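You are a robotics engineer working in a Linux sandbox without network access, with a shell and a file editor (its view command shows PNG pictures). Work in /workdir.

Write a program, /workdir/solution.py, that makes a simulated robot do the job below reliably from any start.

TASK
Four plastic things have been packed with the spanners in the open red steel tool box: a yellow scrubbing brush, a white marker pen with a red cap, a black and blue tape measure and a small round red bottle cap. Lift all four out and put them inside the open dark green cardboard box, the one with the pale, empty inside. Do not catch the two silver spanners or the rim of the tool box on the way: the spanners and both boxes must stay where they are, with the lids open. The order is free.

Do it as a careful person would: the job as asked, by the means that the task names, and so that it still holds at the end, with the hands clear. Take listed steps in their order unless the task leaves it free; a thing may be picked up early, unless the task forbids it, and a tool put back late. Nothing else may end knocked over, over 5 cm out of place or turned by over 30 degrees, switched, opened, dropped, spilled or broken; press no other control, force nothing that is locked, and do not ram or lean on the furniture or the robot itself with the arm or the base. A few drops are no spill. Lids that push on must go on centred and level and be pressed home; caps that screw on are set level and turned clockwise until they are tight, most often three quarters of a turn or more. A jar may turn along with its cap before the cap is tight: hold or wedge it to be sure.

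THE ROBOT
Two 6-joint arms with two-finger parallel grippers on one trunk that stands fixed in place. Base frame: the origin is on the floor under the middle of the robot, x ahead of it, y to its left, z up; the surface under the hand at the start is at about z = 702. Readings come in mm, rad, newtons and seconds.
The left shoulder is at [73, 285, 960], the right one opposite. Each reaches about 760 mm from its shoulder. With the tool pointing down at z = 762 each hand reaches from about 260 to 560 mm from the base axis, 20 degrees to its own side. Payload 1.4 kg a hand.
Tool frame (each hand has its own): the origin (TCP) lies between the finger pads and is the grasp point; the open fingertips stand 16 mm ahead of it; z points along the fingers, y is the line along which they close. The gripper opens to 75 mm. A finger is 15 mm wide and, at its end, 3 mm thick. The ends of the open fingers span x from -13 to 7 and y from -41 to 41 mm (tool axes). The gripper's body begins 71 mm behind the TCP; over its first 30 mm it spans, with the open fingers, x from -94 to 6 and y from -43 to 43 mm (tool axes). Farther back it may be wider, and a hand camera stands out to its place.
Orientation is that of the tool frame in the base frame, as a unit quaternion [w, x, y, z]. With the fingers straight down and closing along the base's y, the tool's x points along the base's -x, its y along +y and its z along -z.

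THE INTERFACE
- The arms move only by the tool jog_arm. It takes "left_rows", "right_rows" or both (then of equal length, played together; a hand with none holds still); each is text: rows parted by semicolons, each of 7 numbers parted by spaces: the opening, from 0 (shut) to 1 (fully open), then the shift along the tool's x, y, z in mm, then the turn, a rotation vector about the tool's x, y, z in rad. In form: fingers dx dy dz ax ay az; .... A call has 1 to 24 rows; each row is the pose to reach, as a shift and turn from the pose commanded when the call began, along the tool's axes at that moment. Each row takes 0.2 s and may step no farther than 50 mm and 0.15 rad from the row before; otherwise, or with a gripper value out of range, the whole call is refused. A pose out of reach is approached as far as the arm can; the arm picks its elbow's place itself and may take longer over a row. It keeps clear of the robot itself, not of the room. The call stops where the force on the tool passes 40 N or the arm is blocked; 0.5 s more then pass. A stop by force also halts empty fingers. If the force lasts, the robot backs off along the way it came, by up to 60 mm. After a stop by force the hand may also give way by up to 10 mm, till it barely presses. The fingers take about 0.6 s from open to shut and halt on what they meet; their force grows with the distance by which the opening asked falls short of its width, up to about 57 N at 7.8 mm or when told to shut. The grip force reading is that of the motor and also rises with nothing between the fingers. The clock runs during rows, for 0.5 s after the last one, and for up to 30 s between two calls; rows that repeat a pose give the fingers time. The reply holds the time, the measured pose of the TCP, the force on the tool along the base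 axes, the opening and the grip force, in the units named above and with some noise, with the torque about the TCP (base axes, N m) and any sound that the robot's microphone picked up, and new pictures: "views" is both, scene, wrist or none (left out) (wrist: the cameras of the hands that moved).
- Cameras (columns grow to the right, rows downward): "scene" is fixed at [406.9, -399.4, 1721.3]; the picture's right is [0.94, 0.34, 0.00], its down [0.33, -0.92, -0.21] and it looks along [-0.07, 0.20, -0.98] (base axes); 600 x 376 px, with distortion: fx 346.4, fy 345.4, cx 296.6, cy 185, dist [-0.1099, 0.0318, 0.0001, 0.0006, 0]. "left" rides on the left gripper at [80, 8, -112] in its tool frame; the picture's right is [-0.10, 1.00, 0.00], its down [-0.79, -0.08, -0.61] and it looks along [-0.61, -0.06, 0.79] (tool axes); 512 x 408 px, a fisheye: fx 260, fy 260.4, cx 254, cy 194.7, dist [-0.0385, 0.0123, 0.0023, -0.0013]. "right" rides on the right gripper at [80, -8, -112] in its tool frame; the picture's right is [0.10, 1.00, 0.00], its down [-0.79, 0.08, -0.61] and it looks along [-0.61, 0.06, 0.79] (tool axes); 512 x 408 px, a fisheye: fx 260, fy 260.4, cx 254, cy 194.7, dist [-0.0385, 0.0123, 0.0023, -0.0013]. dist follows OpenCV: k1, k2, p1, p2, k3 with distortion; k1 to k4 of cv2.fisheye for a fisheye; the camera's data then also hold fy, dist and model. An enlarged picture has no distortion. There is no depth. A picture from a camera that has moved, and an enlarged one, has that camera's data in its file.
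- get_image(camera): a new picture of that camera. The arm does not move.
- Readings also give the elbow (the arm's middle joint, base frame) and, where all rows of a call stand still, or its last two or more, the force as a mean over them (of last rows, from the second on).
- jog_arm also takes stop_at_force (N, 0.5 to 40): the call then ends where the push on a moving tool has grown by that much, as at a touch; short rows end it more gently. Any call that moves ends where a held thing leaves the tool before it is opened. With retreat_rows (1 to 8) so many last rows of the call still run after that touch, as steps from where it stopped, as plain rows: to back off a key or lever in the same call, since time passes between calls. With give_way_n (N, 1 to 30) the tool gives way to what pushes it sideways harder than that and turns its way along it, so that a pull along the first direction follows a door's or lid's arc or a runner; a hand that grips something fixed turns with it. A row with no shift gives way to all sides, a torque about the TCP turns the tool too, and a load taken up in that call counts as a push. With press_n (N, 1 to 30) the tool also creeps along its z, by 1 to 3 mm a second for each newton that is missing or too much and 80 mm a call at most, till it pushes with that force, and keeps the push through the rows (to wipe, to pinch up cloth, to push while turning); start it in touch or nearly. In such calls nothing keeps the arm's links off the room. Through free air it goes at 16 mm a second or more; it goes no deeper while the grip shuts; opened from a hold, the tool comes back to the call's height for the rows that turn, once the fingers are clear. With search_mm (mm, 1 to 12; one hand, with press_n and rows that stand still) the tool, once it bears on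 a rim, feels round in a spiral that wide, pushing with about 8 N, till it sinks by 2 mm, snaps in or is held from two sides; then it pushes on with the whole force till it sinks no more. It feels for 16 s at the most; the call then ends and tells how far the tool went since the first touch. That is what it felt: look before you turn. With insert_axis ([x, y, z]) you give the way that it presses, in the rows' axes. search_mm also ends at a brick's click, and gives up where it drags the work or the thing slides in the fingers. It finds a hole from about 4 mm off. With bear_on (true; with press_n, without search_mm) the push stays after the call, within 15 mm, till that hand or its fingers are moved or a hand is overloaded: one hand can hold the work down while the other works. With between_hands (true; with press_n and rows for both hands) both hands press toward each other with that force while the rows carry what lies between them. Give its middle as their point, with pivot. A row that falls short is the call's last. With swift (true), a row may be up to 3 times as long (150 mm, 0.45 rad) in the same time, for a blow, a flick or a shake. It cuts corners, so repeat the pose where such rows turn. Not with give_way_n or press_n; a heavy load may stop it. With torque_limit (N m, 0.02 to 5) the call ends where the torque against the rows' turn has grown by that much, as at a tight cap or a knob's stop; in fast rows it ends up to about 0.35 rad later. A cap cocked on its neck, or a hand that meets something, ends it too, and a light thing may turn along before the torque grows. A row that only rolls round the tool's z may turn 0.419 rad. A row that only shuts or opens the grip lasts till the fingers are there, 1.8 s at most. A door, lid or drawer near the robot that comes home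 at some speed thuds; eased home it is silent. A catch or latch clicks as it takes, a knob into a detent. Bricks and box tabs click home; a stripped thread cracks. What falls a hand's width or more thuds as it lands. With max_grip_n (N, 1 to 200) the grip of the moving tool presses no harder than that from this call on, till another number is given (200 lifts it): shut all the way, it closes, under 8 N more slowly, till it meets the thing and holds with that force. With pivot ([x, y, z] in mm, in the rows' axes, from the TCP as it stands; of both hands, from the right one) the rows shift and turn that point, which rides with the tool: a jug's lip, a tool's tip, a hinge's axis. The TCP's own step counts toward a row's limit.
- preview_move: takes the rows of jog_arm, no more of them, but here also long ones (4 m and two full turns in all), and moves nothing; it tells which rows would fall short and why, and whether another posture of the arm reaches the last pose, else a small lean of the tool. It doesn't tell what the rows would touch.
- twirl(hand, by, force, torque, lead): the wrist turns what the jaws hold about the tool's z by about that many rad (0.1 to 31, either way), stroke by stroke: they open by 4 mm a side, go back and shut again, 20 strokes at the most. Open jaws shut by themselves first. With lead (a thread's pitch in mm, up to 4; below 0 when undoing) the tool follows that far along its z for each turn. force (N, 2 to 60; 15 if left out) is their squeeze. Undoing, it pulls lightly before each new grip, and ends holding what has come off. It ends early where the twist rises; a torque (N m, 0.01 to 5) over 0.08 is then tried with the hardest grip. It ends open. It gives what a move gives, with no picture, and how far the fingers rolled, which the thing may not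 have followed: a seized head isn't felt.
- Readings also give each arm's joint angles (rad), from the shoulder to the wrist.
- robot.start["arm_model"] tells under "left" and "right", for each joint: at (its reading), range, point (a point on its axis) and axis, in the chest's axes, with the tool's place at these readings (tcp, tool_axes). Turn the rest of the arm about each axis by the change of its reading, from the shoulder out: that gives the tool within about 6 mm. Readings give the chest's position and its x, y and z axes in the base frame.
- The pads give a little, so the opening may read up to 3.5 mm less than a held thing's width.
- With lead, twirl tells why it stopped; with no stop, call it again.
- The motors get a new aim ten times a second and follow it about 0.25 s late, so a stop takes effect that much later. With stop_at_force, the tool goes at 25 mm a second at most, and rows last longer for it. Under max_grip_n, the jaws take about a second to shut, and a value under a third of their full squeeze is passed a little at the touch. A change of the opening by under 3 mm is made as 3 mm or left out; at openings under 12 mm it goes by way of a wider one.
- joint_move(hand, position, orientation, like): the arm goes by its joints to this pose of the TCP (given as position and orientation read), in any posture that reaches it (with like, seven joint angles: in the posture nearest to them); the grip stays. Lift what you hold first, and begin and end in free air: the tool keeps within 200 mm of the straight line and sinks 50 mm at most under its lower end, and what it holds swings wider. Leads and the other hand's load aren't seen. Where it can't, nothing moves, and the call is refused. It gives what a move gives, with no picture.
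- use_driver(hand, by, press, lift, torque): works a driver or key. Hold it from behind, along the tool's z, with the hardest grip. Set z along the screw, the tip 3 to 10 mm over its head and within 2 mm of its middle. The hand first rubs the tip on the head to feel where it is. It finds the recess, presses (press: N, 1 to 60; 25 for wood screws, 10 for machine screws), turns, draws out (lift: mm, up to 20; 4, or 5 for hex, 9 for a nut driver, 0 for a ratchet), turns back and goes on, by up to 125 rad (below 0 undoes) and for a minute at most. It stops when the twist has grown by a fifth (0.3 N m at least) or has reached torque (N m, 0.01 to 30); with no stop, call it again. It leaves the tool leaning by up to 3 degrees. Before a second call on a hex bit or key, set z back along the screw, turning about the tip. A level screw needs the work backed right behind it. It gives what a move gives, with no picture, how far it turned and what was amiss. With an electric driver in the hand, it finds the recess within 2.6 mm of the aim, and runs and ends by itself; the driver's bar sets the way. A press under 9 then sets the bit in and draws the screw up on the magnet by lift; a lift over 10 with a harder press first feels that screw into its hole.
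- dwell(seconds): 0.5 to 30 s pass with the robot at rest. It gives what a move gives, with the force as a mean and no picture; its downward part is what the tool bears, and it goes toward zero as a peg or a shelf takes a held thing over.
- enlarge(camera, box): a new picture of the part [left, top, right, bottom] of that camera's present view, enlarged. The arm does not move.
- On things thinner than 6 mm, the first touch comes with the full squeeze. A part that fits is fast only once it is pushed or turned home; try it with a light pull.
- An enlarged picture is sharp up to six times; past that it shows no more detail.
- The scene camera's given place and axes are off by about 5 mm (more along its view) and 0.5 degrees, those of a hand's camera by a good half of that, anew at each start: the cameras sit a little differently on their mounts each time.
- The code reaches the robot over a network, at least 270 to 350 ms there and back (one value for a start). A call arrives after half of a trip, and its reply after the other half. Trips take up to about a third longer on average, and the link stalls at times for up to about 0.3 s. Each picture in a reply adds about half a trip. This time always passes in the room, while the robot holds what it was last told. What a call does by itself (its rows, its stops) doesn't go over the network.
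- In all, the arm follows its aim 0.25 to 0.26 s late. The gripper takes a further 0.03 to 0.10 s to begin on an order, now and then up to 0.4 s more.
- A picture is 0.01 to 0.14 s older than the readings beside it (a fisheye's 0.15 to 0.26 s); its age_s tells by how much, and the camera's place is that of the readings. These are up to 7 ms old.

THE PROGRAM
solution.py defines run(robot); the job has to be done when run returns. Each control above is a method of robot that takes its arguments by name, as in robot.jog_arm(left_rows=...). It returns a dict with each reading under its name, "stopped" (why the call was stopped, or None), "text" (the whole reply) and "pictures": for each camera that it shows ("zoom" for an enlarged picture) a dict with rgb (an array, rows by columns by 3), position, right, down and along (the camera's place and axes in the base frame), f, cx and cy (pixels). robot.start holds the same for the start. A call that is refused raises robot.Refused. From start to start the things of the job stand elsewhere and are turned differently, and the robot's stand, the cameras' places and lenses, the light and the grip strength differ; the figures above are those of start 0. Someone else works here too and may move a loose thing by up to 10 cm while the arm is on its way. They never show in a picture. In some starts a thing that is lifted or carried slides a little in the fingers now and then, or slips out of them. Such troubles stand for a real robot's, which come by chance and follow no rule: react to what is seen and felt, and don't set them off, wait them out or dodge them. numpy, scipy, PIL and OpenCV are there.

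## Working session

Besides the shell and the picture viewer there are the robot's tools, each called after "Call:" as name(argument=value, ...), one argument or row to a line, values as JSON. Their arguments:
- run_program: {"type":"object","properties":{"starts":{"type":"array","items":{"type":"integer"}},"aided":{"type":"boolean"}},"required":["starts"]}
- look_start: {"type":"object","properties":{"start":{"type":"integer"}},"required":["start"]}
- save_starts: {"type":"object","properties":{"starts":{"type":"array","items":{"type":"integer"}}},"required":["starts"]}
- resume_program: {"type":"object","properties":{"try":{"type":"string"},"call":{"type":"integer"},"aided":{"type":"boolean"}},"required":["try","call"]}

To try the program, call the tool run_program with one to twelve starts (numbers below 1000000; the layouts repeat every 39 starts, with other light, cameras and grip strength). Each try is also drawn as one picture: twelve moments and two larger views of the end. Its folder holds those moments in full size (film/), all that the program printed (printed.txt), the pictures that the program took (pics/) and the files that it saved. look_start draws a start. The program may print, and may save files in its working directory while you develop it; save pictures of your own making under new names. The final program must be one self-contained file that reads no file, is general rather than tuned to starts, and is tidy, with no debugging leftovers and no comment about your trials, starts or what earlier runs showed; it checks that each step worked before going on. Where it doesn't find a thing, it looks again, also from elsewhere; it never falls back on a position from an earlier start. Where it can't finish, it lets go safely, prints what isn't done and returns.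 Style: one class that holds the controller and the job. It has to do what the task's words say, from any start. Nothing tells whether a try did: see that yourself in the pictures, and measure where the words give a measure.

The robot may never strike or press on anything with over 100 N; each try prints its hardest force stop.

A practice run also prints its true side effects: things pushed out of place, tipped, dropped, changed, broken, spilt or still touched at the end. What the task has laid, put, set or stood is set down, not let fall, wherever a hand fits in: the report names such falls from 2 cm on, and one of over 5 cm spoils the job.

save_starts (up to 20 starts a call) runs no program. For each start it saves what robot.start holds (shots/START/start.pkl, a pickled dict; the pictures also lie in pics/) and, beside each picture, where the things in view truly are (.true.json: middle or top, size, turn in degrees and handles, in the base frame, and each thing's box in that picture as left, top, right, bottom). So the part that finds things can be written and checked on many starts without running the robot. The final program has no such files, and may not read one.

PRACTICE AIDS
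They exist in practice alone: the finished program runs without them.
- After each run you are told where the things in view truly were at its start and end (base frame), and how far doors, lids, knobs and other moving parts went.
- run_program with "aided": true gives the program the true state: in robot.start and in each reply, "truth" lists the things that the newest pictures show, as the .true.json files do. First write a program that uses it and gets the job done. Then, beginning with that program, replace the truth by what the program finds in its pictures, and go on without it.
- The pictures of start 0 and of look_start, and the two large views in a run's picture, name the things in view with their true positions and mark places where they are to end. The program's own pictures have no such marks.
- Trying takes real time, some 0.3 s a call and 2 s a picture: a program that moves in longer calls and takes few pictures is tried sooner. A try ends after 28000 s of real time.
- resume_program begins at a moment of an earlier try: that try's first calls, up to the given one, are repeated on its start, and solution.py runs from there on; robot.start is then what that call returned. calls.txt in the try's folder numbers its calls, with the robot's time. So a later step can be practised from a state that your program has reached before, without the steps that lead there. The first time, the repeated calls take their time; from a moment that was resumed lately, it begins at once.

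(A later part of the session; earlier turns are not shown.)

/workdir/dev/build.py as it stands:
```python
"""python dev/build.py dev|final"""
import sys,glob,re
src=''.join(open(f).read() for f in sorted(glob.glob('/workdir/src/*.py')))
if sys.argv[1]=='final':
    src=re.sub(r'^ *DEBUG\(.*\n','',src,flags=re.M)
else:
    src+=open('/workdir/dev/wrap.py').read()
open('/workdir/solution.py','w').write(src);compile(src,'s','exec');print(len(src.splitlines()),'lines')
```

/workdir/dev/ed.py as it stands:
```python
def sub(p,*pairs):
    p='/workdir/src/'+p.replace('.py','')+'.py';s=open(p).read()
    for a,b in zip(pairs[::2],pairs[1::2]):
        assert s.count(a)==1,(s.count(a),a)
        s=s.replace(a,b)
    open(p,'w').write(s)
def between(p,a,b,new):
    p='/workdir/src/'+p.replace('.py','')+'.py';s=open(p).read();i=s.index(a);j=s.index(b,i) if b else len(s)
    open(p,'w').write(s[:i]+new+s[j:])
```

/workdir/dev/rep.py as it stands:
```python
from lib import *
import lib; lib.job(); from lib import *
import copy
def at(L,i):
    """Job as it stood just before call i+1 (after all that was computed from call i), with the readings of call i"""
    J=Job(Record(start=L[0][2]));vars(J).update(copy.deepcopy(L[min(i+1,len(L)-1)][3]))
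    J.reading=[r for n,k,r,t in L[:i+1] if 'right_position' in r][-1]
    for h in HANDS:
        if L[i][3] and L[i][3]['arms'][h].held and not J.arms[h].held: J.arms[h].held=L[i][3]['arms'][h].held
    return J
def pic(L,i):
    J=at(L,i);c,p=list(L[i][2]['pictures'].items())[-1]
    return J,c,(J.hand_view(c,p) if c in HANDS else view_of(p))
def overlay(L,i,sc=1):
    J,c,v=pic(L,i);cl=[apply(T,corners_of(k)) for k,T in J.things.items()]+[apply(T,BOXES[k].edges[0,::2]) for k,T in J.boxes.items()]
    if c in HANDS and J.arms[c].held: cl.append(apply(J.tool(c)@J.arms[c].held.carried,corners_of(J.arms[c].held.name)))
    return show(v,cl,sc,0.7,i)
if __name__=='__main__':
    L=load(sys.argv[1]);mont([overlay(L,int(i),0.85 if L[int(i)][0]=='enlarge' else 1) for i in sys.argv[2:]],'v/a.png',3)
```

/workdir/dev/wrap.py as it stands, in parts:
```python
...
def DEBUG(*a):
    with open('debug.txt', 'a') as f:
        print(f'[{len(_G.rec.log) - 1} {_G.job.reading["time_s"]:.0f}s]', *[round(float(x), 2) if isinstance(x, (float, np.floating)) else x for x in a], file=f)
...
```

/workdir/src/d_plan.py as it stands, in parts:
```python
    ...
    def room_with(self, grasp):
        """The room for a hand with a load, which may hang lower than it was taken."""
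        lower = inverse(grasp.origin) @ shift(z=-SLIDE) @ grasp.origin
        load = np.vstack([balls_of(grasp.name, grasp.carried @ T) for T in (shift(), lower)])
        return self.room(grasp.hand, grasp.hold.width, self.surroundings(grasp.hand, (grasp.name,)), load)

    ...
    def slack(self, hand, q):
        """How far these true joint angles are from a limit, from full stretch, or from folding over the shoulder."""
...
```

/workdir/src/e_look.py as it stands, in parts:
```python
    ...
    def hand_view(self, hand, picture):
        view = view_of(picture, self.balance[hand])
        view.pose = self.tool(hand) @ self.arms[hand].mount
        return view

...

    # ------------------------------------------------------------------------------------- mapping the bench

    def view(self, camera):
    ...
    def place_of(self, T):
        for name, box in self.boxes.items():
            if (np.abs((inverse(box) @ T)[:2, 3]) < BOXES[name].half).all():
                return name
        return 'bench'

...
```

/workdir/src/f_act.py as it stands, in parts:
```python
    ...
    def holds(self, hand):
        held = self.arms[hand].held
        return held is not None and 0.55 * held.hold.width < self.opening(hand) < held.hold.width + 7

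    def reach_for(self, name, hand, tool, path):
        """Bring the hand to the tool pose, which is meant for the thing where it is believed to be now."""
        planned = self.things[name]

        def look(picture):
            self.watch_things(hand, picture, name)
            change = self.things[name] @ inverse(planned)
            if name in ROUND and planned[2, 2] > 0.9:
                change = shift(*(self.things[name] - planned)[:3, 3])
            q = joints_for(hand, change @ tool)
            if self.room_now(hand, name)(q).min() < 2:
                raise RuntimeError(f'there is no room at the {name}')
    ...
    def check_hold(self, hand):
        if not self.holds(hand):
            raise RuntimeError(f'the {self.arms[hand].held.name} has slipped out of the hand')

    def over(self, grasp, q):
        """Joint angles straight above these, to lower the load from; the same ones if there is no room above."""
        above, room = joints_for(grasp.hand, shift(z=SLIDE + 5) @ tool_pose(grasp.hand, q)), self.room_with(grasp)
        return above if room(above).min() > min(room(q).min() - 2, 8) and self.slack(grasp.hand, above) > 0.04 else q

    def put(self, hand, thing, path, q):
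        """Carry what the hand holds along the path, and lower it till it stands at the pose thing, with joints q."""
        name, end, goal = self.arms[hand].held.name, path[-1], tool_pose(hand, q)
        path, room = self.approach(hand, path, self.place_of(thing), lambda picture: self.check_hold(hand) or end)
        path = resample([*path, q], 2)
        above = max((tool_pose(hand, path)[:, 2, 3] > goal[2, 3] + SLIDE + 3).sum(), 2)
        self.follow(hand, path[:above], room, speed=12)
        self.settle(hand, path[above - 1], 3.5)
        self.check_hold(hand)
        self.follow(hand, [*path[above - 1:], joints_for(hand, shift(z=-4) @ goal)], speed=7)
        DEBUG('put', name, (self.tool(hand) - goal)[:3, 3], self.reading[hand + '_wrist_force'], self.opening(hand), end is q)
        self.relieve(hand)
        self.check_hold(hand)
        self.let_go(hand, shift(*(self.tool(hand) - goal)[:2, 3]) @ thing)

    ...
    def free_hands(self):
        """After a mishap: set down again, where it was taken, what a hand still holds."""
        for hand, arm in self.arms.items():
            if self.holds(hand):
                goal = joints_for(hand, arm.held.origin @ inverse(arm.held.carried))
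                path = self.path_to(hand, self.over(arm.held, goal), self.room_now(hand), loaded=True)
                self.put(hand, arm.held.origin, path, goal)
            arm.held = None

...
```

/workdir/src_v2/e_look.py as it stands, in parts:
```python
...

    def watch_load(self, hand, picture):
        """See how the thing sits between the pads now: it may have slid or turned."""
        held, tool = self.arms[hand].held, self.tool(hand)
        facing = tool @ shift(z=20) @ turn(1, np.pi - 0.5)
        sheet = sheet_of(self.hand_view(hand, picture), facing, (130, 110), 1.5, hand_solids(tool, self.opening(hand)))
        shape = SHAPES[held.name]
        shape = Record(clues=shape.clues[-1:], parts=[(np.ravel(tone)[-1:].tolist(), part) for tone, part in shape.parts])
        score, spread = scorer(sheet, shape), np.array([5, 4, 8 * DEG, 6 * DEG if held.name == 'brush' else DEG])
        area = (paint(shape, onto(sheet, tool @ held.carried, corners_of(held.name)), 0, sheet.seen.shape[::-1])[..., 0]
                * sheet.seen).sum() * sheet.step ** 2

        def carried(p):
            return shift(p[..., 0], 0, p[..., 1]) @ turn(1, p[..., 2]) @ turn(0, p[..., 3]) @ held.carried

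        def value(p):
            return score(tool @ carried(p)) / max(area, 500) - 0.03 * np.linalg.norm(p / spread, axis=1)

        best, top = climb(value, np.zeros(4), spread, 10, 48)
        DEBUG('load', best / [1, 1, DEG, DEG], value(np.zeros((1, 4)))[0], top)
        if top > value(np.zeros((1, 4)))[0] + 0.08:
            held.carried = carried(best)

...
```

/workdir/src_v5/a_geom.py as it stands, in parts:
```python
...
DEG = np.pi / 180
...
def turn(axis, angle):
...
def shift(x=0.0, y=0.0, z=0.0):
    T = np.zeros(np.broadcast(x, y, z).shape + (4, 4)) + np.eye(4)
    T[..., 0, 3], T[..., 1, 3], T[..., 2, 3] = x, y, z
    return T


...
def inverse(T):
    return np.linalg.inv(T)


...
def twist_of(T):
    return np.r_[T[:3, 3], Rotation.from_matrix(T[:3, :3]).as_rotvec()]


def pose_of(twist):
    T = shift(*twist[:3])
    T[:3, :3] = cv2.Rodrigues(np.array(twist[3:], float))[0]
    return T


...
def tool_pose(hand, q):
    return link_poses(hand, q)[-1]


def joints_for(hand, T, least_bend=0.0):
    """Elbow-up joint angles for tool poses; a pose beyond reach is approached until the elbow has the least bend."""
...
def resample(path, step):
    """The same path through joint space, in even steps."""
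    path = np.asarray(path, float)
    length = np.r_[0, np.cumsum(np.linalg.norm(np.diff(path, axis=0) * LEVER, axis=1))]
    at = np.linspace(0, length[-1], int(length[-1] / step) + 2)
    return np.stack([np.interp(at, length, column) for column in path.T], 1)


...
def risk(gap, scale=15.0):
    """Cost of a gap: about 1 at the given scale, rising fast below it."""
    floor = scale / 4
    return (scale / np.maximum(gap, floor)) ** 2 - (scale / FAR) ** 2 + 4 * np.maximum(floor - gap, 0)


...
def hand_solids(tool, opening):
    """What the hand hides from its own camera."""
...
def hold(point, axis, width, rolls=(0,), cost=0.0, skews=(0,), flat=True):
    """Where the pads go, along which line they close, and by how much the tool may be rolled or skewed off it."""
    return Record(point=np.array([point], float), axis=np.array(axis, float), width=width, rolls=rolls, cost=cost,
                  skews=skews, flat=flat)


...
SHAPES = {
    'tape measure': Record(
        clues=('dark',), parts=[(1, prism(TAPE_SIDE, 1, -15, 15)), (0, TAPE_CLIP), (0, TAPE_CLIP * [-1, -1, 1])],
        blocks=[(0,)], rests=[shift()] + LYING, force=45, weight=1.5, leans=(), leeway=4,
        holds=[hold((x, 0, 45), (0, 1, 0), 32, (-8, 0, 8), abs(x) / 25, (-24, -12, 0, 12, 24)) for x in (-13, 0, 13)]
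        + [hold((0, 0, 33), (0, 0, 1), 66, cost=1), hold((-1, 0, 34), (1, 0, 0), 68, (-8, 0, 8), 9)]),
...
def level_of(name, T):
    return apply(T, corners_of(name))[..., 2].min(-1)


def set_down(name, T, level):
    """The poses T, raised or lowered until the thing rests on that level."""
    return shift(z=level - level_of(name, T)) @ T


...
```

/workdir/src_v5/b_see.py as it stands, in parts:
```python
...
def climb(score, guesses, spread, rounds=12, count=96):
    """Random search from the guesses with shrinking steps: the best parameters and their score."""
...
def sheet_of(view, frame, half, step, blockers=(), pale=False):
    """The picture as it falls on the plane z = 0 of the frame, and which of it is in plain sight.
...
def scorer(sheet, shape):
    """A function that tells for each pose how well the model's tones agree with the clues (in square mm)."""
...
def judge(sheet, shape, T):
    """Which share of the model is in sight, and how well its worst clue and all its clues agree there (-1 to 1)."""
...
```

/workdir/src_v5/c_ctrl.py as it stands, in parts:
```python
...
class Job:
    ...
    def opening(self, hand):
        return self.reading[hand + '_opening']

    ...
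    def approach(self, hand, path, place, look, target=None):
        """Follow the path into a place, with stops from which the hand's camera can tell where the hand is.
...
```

View /workdir/v/a.png

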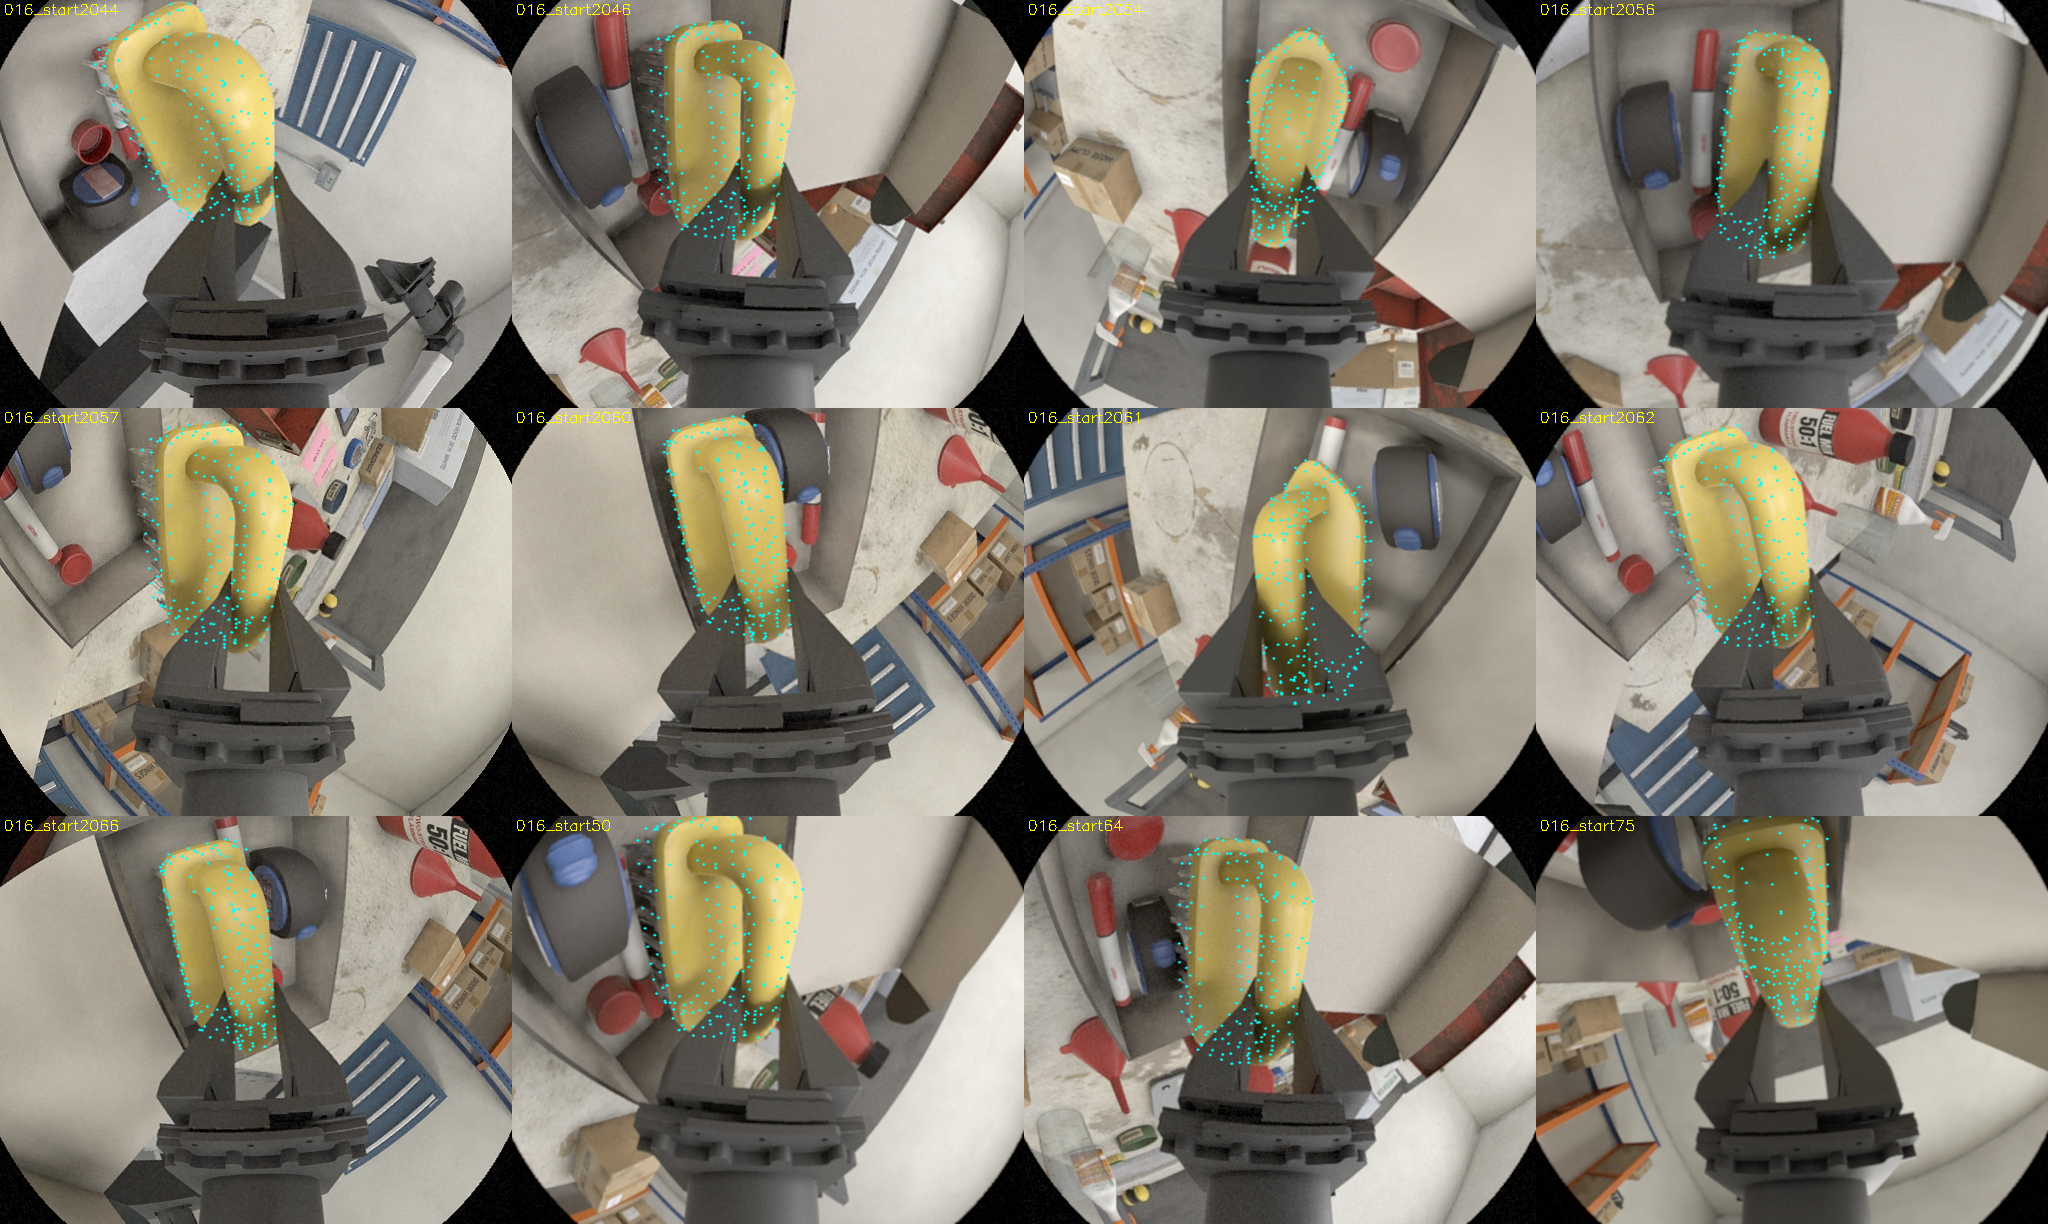

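```bash
cd /workdir && cat > /tmp/e3.py <<'E'
from ed import *
sub('e_look','''    # ------------------------------------------------------------------------------------- mapping the bench
''','''    def watch_load(self, hand, picture):
        """Find how the load hangs in the fingers now, for it may have slid, tipped or rolled in them."""
        held, tool, view = self.arms[hand].held, self.tool(hand), self.hand_view(hand, picture)
        backdrop = view.pose @ shift(0, -30, 170) @ turn(0, np.pi)
        sheet = sheet_of(view, backdrop, (130, 170), 2.0, hand_solids(tool, self.opening(hand)))
        shape, pivot = SHAPES[held.name], shift(*held.hold.point[0])
        score, spread = scorer(sheet, shape), np.array([3, 3, 4 * DEG, 2 * DEG, 5 * DEG])

        def carried(p):
            x, z, pitch, yaw, roll = p.T
            return shift(x, 0, z) @ turn(1, pitch) @ turn(2, yaw) @ held.carried @ pivot @ turn(0, roll) @ inverse(pivot)

        best = climb(lambda p: score(tool @ carried(p)) - 15 * ((p / spread) ** 2).sum(1), np.zeros(5), spread, 12, 48)[0]
        DEBUG('load', best / [1, 1, DEG, DEG, DEG], judge(sheet, shape, tool @ carried(best))[2])
        if judge(sheet, shape, tool @ carried(best))[2] > 0.75:
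            held.carried = carried(best)

    # ------------------------------------------------------------------------------------- mapping the bench
''')
sub('f_act','''    def over(self, grasp, q):''','''    def landing(self, grasp, thing, q):
        """Joint angles near q that bring the load to the pose thing, as upright as there is room for."""
        hand, name, shares = grasp.hand, grasp.name, np.linspace(0, 1, 5)
        tilt = twist_of(inverse(thing) @ tool_pose(hand, q) @ grasp.carried) * [0, 0, 0, 1, 1, 1]
        poses = set_down(name, thing @ np.array([pose_of(tilt * share) for share in shares]), level_of(name, thing))
        choice = joints_for(hand, poses @ inverse(grasp.carried))
        cost = risk(self.room_with(grasp)(choice)).sum(1) + risk(100 * self.slack(hand, choice), 12)
        DEBUG('landing', tilt[3:] / DEG, cost)
        return choice[np.argmin(cost + (shares * np.linalg.norm(tilt) / (5 * DEG)) ** 2)]

    def over(self, grasp, q):''',
'''        name, end, goal = self.arms[hand].held.name, path[-1], tool_pose(hand, q)
        path, room = self.approach(hand, path, self.place_of(thing), lambda picture: self.check_hold(hand) or end)
        path = resample([*path, q], 2)
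''','''        held = self.arms[hand].held

        def look(picture):
            nonlocal q
            self.check_hold(hand)
            if held.name == 'brush':        # its round handle lets it swing
                self.watch_load(hand, picture)
                q = self.landing(held, thing, q)
            return self.over(held, q)

        path, room = self.approach(hand, path, self.place_of(thing), look)
        DEBUG('straight down', (tool_pose(hand, path[-1]) - tool_pose(hand, q))[2, 3] > 5)
        path, goal = resample([*path, q], 2), tool_pose(hand, q)
''',"DEBUG('put', name, (self.tool(hand) - goal)[:3, 3], self.reading[hand + '_wrist_force'], self.opening(hand), end is q)",
"DEBUG('put', held.name, (self.tool(hand) - goal)[:3, 3], self.reading[hand + '_wrist_force'], self.opening(hand))",
"goal = joints_for(hand, arm.held.origin @ inverse(arm.held.carried))","goal = self.landing(arm.held, arm.held.origin, arm.held.q)")
E
./py /tmp/e3.py && python dev/build.py dev
```

```text
1948 lines
```

Call:
run_program(
  starts=[1,41,37,64,50,2044,2046,75,2061,111],
)

```text
start 1: the program ran to its end; ended at 418 s after 91 calls; force stops 0; side effects: none; picture: runs/018_start1/film.png
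truly, at the start (base frame, mm): scrubbing brush middle [512.0, 3.0, 747.0], turned -90.0 degrees; green brake pad box middle [344.0, -266.0, 737.0], turned -111.0 degrees; marker pen middle [392.0, 0.0, 714.0], turned -90.0 degrees; tape measure middle [282.0, 40.0, 738.0], turned -90.0 degrees; lid middle [282.0, -50.0, 716.0], turned -90.0 degrees; spanner middle [457.0, 37.0, 709.0], turned -90.0 degrees; spanner middle [342.0, 10.0, 708.0], turned -90.0 degrees; tool box lid middle [402.0, 186.0, 896.0], turned to 100.0 degrees (shut 0.0, open 100.0); green brake pad box lid middle [494.0, -326.0, 840.0], turned to 150.0 degrees (shut 0.0, open 150.0); left tool box latch middle [262.0, -109.0, 764.0], turned to 0.0 degrees (shut 0.0, open 60.0); red tool box middle [402.0, 20.0, 740.0], turned 0.0 degrees; right tool box latch middle [542.0, -109.0, 764.0], turned to 0.0 degrees (shut 0.0, open 60.0); fuel bottle cap middle [650.0, -300.0, 886.0], turned -90.0 degrees; fuel bottle middle [650.0, -300.0, 797.0], turned -90.0 degrees
truly, at the end (base frame, mm): scrubbing brush middle [380.0, -274.0, 747.0], turned -118.0 degrees; green brake pad box middle [344.0, -266.0, 737.0], turned -111.0 degrees; marker pen middle [296.0, -235.0, 715.0], turned -108.0 degrees; tape measure middle [347.0, -214.0, 738.0], turned -118.0 degrees; lid middle [295.0, -332.0, 716.0], turned -87.0 degrees; spanner middle [457.0, 37.0, 709.0], turned -90.0 degrees; spanner middle [342.0, 10.0, 708.0], turned -90.0 degrees; tool box lid middle [402.0, 186.0, 896.0], turned to 100.0 degrees (shut 0.0, open 100.0)
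truly, parts that move: tool box lid turns from 0 (shut) to 100 (open) degrees: 100 at the start, 100 to 100 on the way, 100 at the end; green brake pad box lid turns from 0 (shut) to 150 (open) degrees: 150 at the start, 150 to 150 on the way, 150 at the end; left tool box latch turns from 0 (shut) to 60 (open) degrees: 0 at the start, 0 to 0 on the way, 0 at the end; right tool box latch turns from 0 (shut) to 60 (open) degrees: 0 at the start, 0 to 0 on the way, 0 at the end; parts scale tare button slides from 0 (shut) to 2 (open) mm: -0 at the start, -0 to -0 on the way, -0 at the end
Trouble: the right arm was stopped: stopped in row 5 (right hand): the held thing left the tool; the commanded pose is now the measured one
Trouble: the brush is not where it was
All four things are in the green box.

start 41: the program ran to its end; ended at 309 s after 74 calls; force stops 0; side effects: none; picture: runs/018_start41/film.png
truly, at the start (base frame, mm): scrubbing brush middle [612.0, 3.0, 747.0], turned -90.0 degrees; green brake pad box middle [380.0, -330.0, 737.0], turned 1.0 degrees; marker pen middle [492.0, 0.0, 714.0], turned -90.0 degrees; tape measure middle [381.0, 40.0, 738.0], turned -90.0 degrees; lid middle [382.0, -50.0, 716.0], turned -90.0 degrees; spanner middle [557.0, 37.0, 709.0], turned -90.0 degrees; spanner middle [442.0, 10.0, 708.0], turned -90.0 degrees; green brake pad box lid middle [377.0, -169.0, 840.0], turned to 150.0 degrees (shut 0.0, open 150.0); tool box lid middle [502.0, 186.0, 896.0], turned to 100.0 degrees (shut 0.0, open 100.0); left tool box latch middle [362.0, -109.0, 764.0], turned to 0.0 degrees (shut 0.0, open 60.0); fuel bottle cap middle [600.0, -300.0, 886.0], turned -90.0 degrees; red tool box middle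 [502.0, 20.0, 740.0], turned 0.0 degrees; fuel bottle middle [600.0, -300.0, 797.0], turned -90.0 degrees; right tool box latch middle [642.0, -109.0, 764.0], turned to 0.0 degrees (shut 0.0, open 60.0); funnel middle [620.0, -440.0, 752.0], turned -90.0 degrees
truly, at the end (base frame, mm): scrubbing brush middle [378.0, -365.0, 747.0], turned 175.0 degrees; green brake pad box middle [380.0, -330.0, 737.0], turned 1.0 degrees; marker pen middle [392.0, -283.0, 714.0], turned 4.0 degrees; tape measure middle [431.0, -315.0, 738.0], turned -180.0 degrees; lid middle [303.0, -301.0, 716.0], turned -131.0 degrees; spanner middle [557.0, 37.0, 709.0], turned -90.0 degrees; spanner middle [442.0, 10.0, 708.0], turned -90.0 degrees
truly, parts that move: green brake pad box lid turns from 0 (shut) to 150 (open) degrees: 150 at the start, 150 to 150 on the way, 150 at the end; tool box lid turns from 0 (shut) to 100 (open) degrees: 100 at the start, 100 to 100 on the way, 100 at the end; left tool box latch turns from 0 (shut) to 60 (open) degrees: 0 at the start, 0 to 0 on the way, 0 at the end; right tool box latch turns from 0 (shut) to 60 (open) degrees: 0 at the start, 0 to 0 on the way, 0 at the end; parts scale tare button slides from 0 (shut) to 2 (open) mm: -0 at the start, -0 to -0 on the way, -0 at the end
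All four things are in the green box.

start 37: the program ran to its end; ended at 335 s after 73 calls; force stops 0; side effects: none; picture: runs/018_start37/film.png
truly, at the start (base frame, mm): scrubbing brush middle [560.0, -103.0, 747.0], turned -90.0 degrees; green brake pad box middle [466.0, -417.0, 737.0], turned 14.0 degrees; marker pen middle [440.0, -106.0, 714.0], turned -90.0 degrees; tape measure middle [329.0, -66.0, 738.0], turned -90.0 degrees; lid middle [330.0, -156.0, 716.0], turned -90.0 degrees; spanner middle [505.0, -69.0, 709.0], turned -90.0 degrees; spanner middle [390.0, -96.0, 708.0], turned -90.0 degrees; green brake pad box lid middle [427.0, -260.0, 840.0], turned to 150.0 degrees (shut 0.0, open 150.0); left tool box latch middle [310.0, -215.0, 764.0], turned to 0.0 degrees (shut 0.0, open 60.0); tool box lid middle [450.0, 80.0, 896.0], turned to 100.0 degrees (shut 0.0, open 100.0); fuel bottle cap middle [650.0, -300.0, 886.0], turned -90.0 degrees; right tool box latch middle [590.0, -215.0, 764.0], turned to 0.0 degrees (shut 0.0, open 60.0); red tool box middle [450.0, -86.0, 740.0], turned 0.0 degrees; fuel bottle middle [650.0, -300.0, 797.0], turned -90.0 degrees; spark plugs carton middle [615.0, 275.0, 729.0], turned -99.0 degrees; funnel middle [670.0, -440.0, 752.0], turned -90.0 degrees
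truly, at the end (base frame, mm): scrubbing brush middle [471.0, -382.0, 747.0], turned -164.0 degrees; green brake pad box middle [466.0, -417.0, 737.0], turned 14.0 degrees; marker pen middle [446.0, -438.0, 714.0], turned 166.0 degrees; tape measure middle [422.0, -464.0, 738.0], turned 168.0 degrees; lid middle [540.0, -419.0, 716.0], turned 53.0 degrees; spanner middle [505.0, -69.0, 709.0], turned -90.0 degrees; spanner middle [390.0, -96.0, 708.0], turned -90.0 degrees; green brake pad box lid middle [427.0, -260.0, 840.0], turned to 150.0 degrees (shut 0.0, open 150.0)
truly, parts that move: green brake pad box lid turns from 0 (shut) to 150 (open) degrees: 150 at the start, 150 to 150 on the way, 150 at the end; left tool box latch turns from 0 (shut) to 60 (open) degrees: 0 at the start, 0 to 0 on the way, 0 at the end; tool box lid turns from 0 (shut) to 100 (open) degrees: 100 at the start, 100 to 100 on the way, 100 at the end; right tool box latch turns from 0 (shut) to 60 (open) degrees: 0 at the start, 0 to 0 on the way, 0 at the end; crimper anvil slides from 0 (shut) to 11 (open) mm: -0 at the start, -0 to -0 on the way, -0 at the end; parts scale tare button slides from 0 (shut) to 2 (open) mm: -0 at the start, -0 to -0 on the way, -0 at the end
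All four things are in the green box.

start 64: the program ran to its end; ended at 524 s after 119 calls; force stops 0; side effects: none; picture: runs/018_start64/film.png
truly, at the start (base frame, mm): scrubbing brush middle [719.0, 53.0, 747.0], turned -90.0 degrees; green brake pad box middle [543.0, -314.0, 737.0], turned 13.0 degrees; marker pen middle [599.0, 50.0, 714.0], turned -90.0 degrees; tape measure middle [488.0, 90.0, 738.0], turned -90.0 degrees; lid middle [489.0, 0.0, 716.0], turned -90.0 degrees; spanner middle [664.0, 87.0, 709.0], turned -90.0 degrees; spanner middle [549.0, 60.0, 708.0], turned -90.0 degrees; green brake pad box lid middle [507.0, -157.0, 840.0], turned to 150.0 degrees (shut 0.0, open 150.0); left tool box latch middle [469.0, -59.0, 764.0], turned to 0.0 degrees (shut 0.0, open 60.0); tool box lid middle [609.0, 236.0, 896.0], turned to 100.0 degrees (shut 0.0, open 100.0); fuel bottle cap middle [700.0, -250.0, 886.0], turned -90.0 degrees; red tool box middle [609.0, 70.0, 740.0], turned 0.0 degrees; fuel bottle middle [700.0, -250.0, 797.0], turned -90.0 degrees
truly, at the end (base frame, mm): scrubbing brush middle [544.0, -284.0, 747.0], turned -167.0 degrees; green brake pad box middle [543.0, -314.0, 737.0], turned 13.0 degrees; marker pen middle [578.0, -367.0, 714.0], turned -169.0 degrees; tape measure middle [576.0, -332.0, 738.0], turned -170.0 degrees; lid middle [482.0, -349.0, 716.0], turned -168.0 degrees; spanner middle [664.0, 87.0, 709.0], turned -90.0 degrees; spanner middle [549.0, 60.0, 708.0], turned -90.0 degrees
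truly, parts that move: green brake pad box lid turns from 0 (shut) to 150 (open) degrees: 150 at the start, 150 to 150 on the way, 150 at the end; left tool box latch turns from 0 (shut) to 60 (open) degrees: 0 at the start, 0 to 0 on the way, 0 at the end; tool box lid turns from 0 (shut) to 100 (open) degrees: 100 at the start, 100 to 100 on the way, 100 at the end; right tool box latch turns from 0 (shut) to 60 (open) degrees: 0 at the start, 0 to 0 on the way, 0 at the end; parts scale tare button slides from 0 (shut) to 2 (open) mm: -0 at the start, -0 to -0 on the way, -0 at the end
Trouble: the right hand did not get hold of the marker pen
All four things are in the green box.

start 50: the program ran to its end; ended at 398 s after 93 calls; force stops 0; side effects: none; picture: runs/018_start50/film.png
truly, at the start (base frame, mm): scrubbing brush middle [608.0, -40.0, 747.0], turned -91.0 degrees; green brake pad box middle [521.0, -347.0, 737.0], turned -21.0 degrees; marker pen middle [488.0, -42.0, 714.0], turned -91.0 degrees; tape measure middle [378.0, 0.0, 738.0], turned -91.0 degrees; lid middle [377.0, -89.0, 716.0], turned -91.0 degrees; spanner middle [553.0, -6.0, 709.0], turned -91.0 degrees; spanner middle [438.0, -31.0, 708.0], turned -91.0 degrees; left tool box latch middle [355.0, -148.0, 764.0], turned to 0.0 degrees (shut 0.0, open 60.0); green brake pad box lid middle [580.0, -197.0, 840.0], turned to 150.0 degrees (shut 0.0, open 150.0); tool box lid middle [502.0, 144.0, 896.0], turned to 100.0 degrees (shut 0.0, open 100.0); red tool box middle [498.0, -22.0, 740.0], turned -1.0 degrees; fuel bottle cap middle [700.0, -300.0, 886.0], turned -90.0 degrees; right tool box latch middle [635.0, -154.0, 764.0], turned to 0.0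 degrees (shut 0.0, open 60.0); fuel bottle middle [700.0, -300.0, 797.0], turned -90.0 degrees
truly, at the end (base frame, mm): scrubbing brush middle [550.0, -326.0, 747.0], turned -22.0 degrees; green brake pad box middle [521.0, -347.0, 737.0], turned -21.0 degrees; marker pen middle [530.0, -365.0, 713.0], turned -26.0 degrees; tape measure middle [459.0, -359.0, 738.0], turned 151.0 degrees; lid middle [541.0, -402.0, 716.0], turned -112.0 degrees; spanner middle [553.0, -6.0, 709.0], turned -91.0 degrees; spanner middle [438.0, -31.0, 708.0], turned -91.0 degrees
truly, parts that move: left tool box latch turns from 0 (shut) to 60 (open) degrees: 0 at the start, 0 to 0 on the way, 0 at the end; green brake pad box lid turns from 0 (shut) to 150 (open) degrees: 150 at the start, 150 to 150 on the way, 150 at the end; tool box lid turns from 0 (shut) to 100 (open) degrees: 100 at the start, 100 to 100 on the way, 100 at the end; right tool box latch turns from 0 (shut) to 60 (open) degrees: 0 at the start, 0 to 0 on the way, 0 at the end; parts scale tare button slides from 0 (shut) to 2 (open) mm: -0 at the start, -0 to -0 on the way, -0 at the end
Trouble: the right arm was stopped: stopped in row 6 (right hand): the held thing left the tool; the commanded pose is now the measured one
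Trouble: the brush is not where it was
All four things are in the green box.

start 2044: the program ran to its end; ended at 517 s after 112 calls; force stops 0; side effects: none; picture: runs/018_start2044/film.png
truly, at the start (base frame, mm): scrubbing brush middle [671.0, 3.0, 747.0], turned -90.0 degrees; green brake pad box middle [401.0, -233.0, 737.0], turned -2.0 degrees; marker pen middle [551.0, 0.0, 714.0], turned -90.0 degrees; tape measure middle [440.0, 40.0, 738.0], turned -90.0 degrees; lid middle [441.0, -50.0, 716.0], turned -90.0 degrees; spanner middle [616.0, 37.0, 709.0], turned -90.0 degrees; spanner middle [501.0, 10.0, 708.0], turned -90.0 degrees; green brake pad box lid middle [409.0, -72.0, 840.0], turned to 150.0 degrees (shut 0.0, open 150.0); tool box lid middle [561.0, 186.0, 896.0], turned to 100.0 degrees (shut 0.0, open 100.0); fuel bottle cap middle [650.0, -300.0, 886.0], turned -90.0 degrees; red tool box middle [561.0, 20.0, 740.0], turned 0.0 degrees; fuel bottle middle [650.0, -300.0, 797.0], turned -90.0 degrees; spark plugs carton middle [615.0, 275.0, 729.0], turned -99.0 degrees; right tool box latch middle [701.0, -109.0, 764.0], turned to 0.0 degrees (shut 0.0, open 60.0); funnel middle [670.0, -440.0, 752.0], turned -90.0 degrees
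truly, at the end (base frame, mm): scrubbing brush middle [395.0, -207.0, 747.0], turned -178.0 degrees; green brake pad box middle [397.0, -245.0, 737.0], turned -1.0 degrees; marker pen middle [392.0, -302.0, 714.0], turned -175.0 degrees; tape measure middle [369.0, -265.0, 738.0], turned 8.0 degrees; lid middle [465.0, -269.0, 716.0], turned -97.0 degrees; spanner middle [616.0, 37.0, 709.0], turned -90.0 degrees; spanner middle [501.0, 10.0, 708.0], turned -90.0 degrees
truly, parts that move: green brake pad box lid turns from 0 (shut) to 150 (open) degrees: 150 at the start, 150 to 150 on the way, 150 at the end; tool box lid turns from 0 (shut) to 100 (open) degrees: 100 at the start, 100 to 100 on the way, 100 at the end; right tool box latch turns from 0 (shut) to 60 (open) degrees: 0 at the start, 0 to 0 on the way, 0 at the end; left tool box latch turns from 0 (shut) to 60 (open) degrees: 0 at the start, 0 to 0 on the way, 0 at the end; parts scale tare button slides from 0 (shut) to 2 (open) mm: -0 at the start, -0 to -0 on the way, -0 at the end
All four things are in the green box.

start 2046: the program ran to its end; ended at 788 s after 169 calls; force stops 0; side effects: none; picture: runs/018_start2046/film.png
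truly, at the start (base frame, mm): scrubbing brush middle [620.0, 3.0, 747.0], turned -90.0 degrees; green brake pad box middle [369.0, -225.0, 737.0], turned 1.0 degrees; marker pen middle [500.0, 0.0, 714.0], turned -90.0 degrees; tape measure middle [389.0, 40.0, 738.0], turned -90.0 degrees; lid middle [390.0, -50.0, 716.0], turned -90.0 degrees; spanner middle [565.0, 37.0, 709.0], turned -90.0 degrees; spanner middle [450.0, 10.0, 708.0], turned -90.0 degrees; green brake pad box lid middle [368.0, -64.0, 840.0], turned to 150.0 degrees (shut 0.0, open 150.0); tool box lid middle [510.0, 186.0, 896.0], turned to 100.0 degrees (shut 0.0, open 100.0); red tool box middle [510.0, 20.0, 740.0], turned 0.0 degrees; fuel bottle cap middle [650.0, -300.0, 886.0], turned -90.0 degrees; right tool box latch middle [650.0, -109.0, 764.0], turned to 0.0 degrees (shut 0.0, open 60.0); fuel bottle middle [650.0, -300.0, 797.0], turned -90.0 degrees; spark plugs carton middle [615.0, 275.0, 729.0], turned -99.0 degrees
truly, at the end (base frame, mm): scrubbing brush middle [344.0, -185.0, 747.0], turned 0.0 degrees; green brake pad box middle [369.0, -225.0, 737.0], turned 1.0 degrees; marker pen middle [343.0, -239.0, 714.0], turned 177.0 degrees; tape measure middle [350.0, -274.0, 738.0], turned 0.0 degrees; lid middle [430.0, -246.0, 723.0], turned -128.0 degrees; spanner middle [565.0, 37.0, 709.0], turned -90.0 degrees; spanner middle [450.0, 10.0, 708.0], turned -90.0 degrees
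truly, parts that move: green brake pad box lid turns from 0 (shut) to 150 (open) degrees: 150 at the start, 150 to 150 on the way, 150 at the end; tool box lid turns from 0 (shut) to 100 (open) degrees: 100 at the start, 100 to 100 on the way, 100 at the end; right tool box latch turns from 0 (shut) to 60 (open) degrees: 0 at the start, 0 to 0 on the way, 0 at the end; left tool box latch turns from 0 (shut) to 60 (open) degrees: 0 at the start, 0 to 0 on the way, 0 at the end
Trouble: the right hand did not get hold of the bottle cap
Trouble: the right hand did not get hold of the bottle cap
Trouble: the right hand did not get hold of the bottle cap
All four things are in the green box.

start 75: the program ran to its end; ended at 379 s after 75 calls; force stops 0; side effects: tape measure is still touched; picture: runs/018_start75/film.png
truly, at the start (base frame, mm): scrubbing brush middle [610.0, 100.0, 747.0], turned -90.0 degrees; green brake pad box middle [446.0, -177.0, 737.0], turned 5.0 degrees; marker pen middle [490.0, 97.0, 714.0], turned -90.0 degrees; tape measure middle [380.0, 137.0, 738.0], turned -90.0 degrees; lid middle [380.0, 47.0, 716.0], turned -90.0 degrees; spanner middle [555.0, 134.0, 709.0], turned -90.0 degrees; spanner middle [440.0, 107.0, 708.0], turned -90.0 degrees; green brake pad box lid middle [434.0, -16.0, 840.0], turned to 150.0 degrees (shut 0.0, open 150.0); left tool box latch middle [360.0, -12.0, 764.0], turned to 0.0 degrees (shut 0.0, open 60.0); tool box lid middle [500.0, 283.0, 896.0], turned to 100.0 degrees (shut 0.0, open 100.0); red tool box middle [500.0, 117.0, 740.0], turned 0.0 degrees; right tool box latch middle [640.0, -12.0, 764.0], turned to 0.0 degrees (shut 0.0, open 60.0); fuel bottle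 cap middle [700.0, -250.0, 886.0], turned -90.0 degrees; fuel bottle middle [700.0, -250.0, 797.0], turned -90.0 degrees
truly, at the end (base frame, mm): scrubbing brush middle [610.0, 100.0, 747.0], turned -90.0 degrees; green brake pad box middle [445.0, -177.0, 737.0], turned 5.0 degrees; marker pen middle [425.0, -211.0, 714.0], turned 7.0 degrees; tape measure middle [381.0, 142.0, 740.0], turned -57.0 degrees; lid middle [380.0, 47.0, 716.0], turned -90.0 degrees; spanner middle [555.0, 134.0, 709.0], turned -90.0 degrees; spanner middle [440.0, 107.0, 708.0], turned -90.0 degrees; red tool box middle [500.0, 117.0, 740.0], turned 0.0 degrees; left tool box latch middle [360.0, -12.0, 764.0], turned to 0.0 degrees (shut 0.0, open 60.0); green brake pad box lid middle [432.0, -16.0, 840.0], turned to 150.0 degrees (shut 0.0, open 150.0); tool box lid middle [500.0, 283.0, 896.0], turned to 100.0 degrees (shut 0.0, open 100.0); right tool box latch middle [640.0, -12.0, 764.0], turned to 0.0 degrees (shut 0.0, open 60.0); spark plugs carton middle [665.0, 325.0, 729.0], turned -99.0 degrees
truly, parts that move: green brake pad box lid turns from 0 (shut) to 150 (open) degrees: 150 at the start, 150 to 150 on the way, 150 at the end; left tool box latch turns from 0 (shut) to 60 (open) degrees: 0 at the start, 0 to 0 on the way, 0 at the end; tool box lid turns from 0 (shut) to 100 (open) degrees: 100 at the start, 100 to 100 on the way, 100 at the end; right tool box latch turns from 0 (shut) to 60 (open) degrees: 0 at the start, 0 to 0 on the way, 0 at the end
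Trouble: the right arm is 51 mm off its path
Trouble: there is no clear path for the right arm
Trouble: there is no clear path for the right arm
put
    path, room = self.approach(hand, path, self.place_of(thing), look)
                 ~~~~~~~~~~~~~^^^^^^^^^^^^^^^^^^^^^^^^^^^^^^^^^^^^^^^^
  File "solution.py", line 948, in approach
    stop = next((i for i in range(stop, 5 * located, -3) if self.has_sight(hand, path[i], place)), None)
  File "solution.py", line 948, in <genexpr>
    stop = next((i for i in range(stop, 5 * located, -3) if self.has_sight(hand, path[i], place)), None)
                                                            ~~~~~~~~~~~~~~^^^^^^^^^^^^^^^^^^^^^^
  File "solution.py", line 1409, in has_sight
    chart, tool = self.charts[place], tool_pose(hand, q)
                  ~~~~~~~~~~~^^^^^^^
KeyError: 'bench'

start 2061: the program ran to its end; ended at 470 s after 108 calls; force stops 0; side effects: none; picture: runs/018_start2061/film.png
truly, at the start (base frame, mm): scrubbing brush middle [660.0, 137.0, 747.0], turned -90.0 degrees; green brake pad box middle [464.0, -118.0, 737.0], turned -10.0 degrees; marker pen middle [540.0, 134.0, 714.0], turned -90.0 degrees; tape measure middle [430.0, 174.0, 738.0], turned -90.0 degrees; lid middle [430.0, 84.0, 716.0], turned -90.0 degrees; spanner middle [605.0, 171.0, 709.0], turned -90.0 degrees; spanner middle [490.0, 144.0, 708.0], turned -90.0 degrees; green brake pad box lid middle [495.0, 40.0, 840.0], turned to 150.0 degrees (shut 0.0, open 150.0); tool box lid middle [550.0, 320.0, 896.0], turned to 100.0 degrees (shut 0.0, open 100.0); left tool box latch middle [410.0, 25.0, 764.0], turned to 0.0 degrees (shut 0.0, open 60.0); red tool box middle [550.0, 154.0, 740.0],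 turned 0.0 degrees; right tool box latch middle [690.0, 25.0, 764.0], turned to 0.0 degrees (shut 0.0, open 60.0)
truly, at the end (base frame, mm): scrubbing brush middle [460.0, -82.0, 747.0], turned -4.0 degrees; green brake pad box middle [465.0, -121.0, 737.0], turned -11.0 degrees; marker pen middle [437.0, -169.0, 713.0], turned -1.0 degrees; tape measure middle [396.0, -136.0, 738.0], turned 168.0 degrees; lid middle [530.0, -164.0, 716.0], turned -104.0 degrees; spanner middle [605.0, 171.0, 709.0], turned -90.0 degrees; spanner middle [490.0, 144.0, 708.0], turned -90.0 degrees
truly, parts that move: green brake pad box lid turns from 0 (shut) to 150 (open) degrees: 150 at the start, 149.5 to 150 on the way, 150 at the end; tool box lid turns from 0 (shut) to 100 (open) degrees: 100 at the start, 100 to 100 on the way, 100 at the end; left tool box latch turns from 0 (shut) to 60 (open) degrees: 0 at the start, 0 to 0 on the way, 0 at the end; right tool box latch turns from 0 (shut) to 60 (open) degrees: 0 at the start, 0 to 0 on the way, 0 at the end; parts scale tare button slides from 0 (shut) to 2 (open) mm: -0 at the start, -0 to -0 on the way, -0 at the end
All four things are in the green box.

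start 111: the program ran to its end; ended at 589 s after 127 calls; force stops 0; side effects: none; picture: runs/018_start111/film.png
truly, at the start (base frame, mm): scrubbing brush middle [660.0, 137.0, 747.0], turned -90.0 degrees; green brake pad box middle [464.0, -118.0, 737.0], turned -10.0 degrees; marker pen middle [540.0, 134.0, 714.0], turned -90.0 degrees; tape measure middle [430.0, 174.0, 738.0], turned -90.0 degrees; lid middle [430.0, 84.0, 716.0], turned -90.0 degrees; spanner middle [605.0, 171.0, 709.0], turned -90.0 degrees; spanner middle [490.0, 144.0, 708.0], turned -90.0 degrees; green brake pad box lid middle [495.0, 40.0, 840.0], turned to 150.0 degrees (shut 0.0, open 150.0); tool box lid middle [550.0, 320.0, 896.0], turned to 100.0 degrees (shut 0.0, open 100.0); red tool box middle [550.0, 154.0, 740.0], turned 0.0 degrees; right tool box latch middle [690.0, 25.0, 764.0], turned to 0.0 degrees (shut 0.0, open 60.0)
truly, at the end (base frame, mm): scrubbing brush middle [479.0, -90.0, 747.0], turned 174.0 degrees; green brake pad box middle [464.0, -119.0, 737.0], turned -11.0 degrees; marker pen middle [432.0, -140.0, 713.0], turned -8.0 degrees; tape measure middle [516.0, -163.0, 738.0], turned -114.0 degrees; lid middle [392.0, -101.0, 716.0], turned 0.0 degrees; spanner middle [605.0, 171.0, 709.0], turned -90.0 degrees; spanner middle [490.0, 144.0, 708.0], turned -90.0 degrees
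truly, parts that move: green brake pad box lid turns from 0 (shut) to 150 (open) degrees: 150 at the start, 150 to 150 on the way, 150 at the end; tool box lid turns from 0 (shut) to 100 (open) degrees: 100 at the start, 100 to 100 on the way, 100 at the end; right tool box latch turns from 0 (shut) to 60 (open) degrees: 0 at the start, 0 to 0 on the way, 0 at the end; left tool box latch turns from 0 (shut) to 60 (open) degrees: 0 at the start, 0 to 0 on the way, 0 at the end; parts scale tare button slides from 0 (shut) to 2 (open) mm: -0 at the start, -0 to -0 on the way, -0 at the end
Trouble: the brush is not where it was
All four things are in the green box.
```

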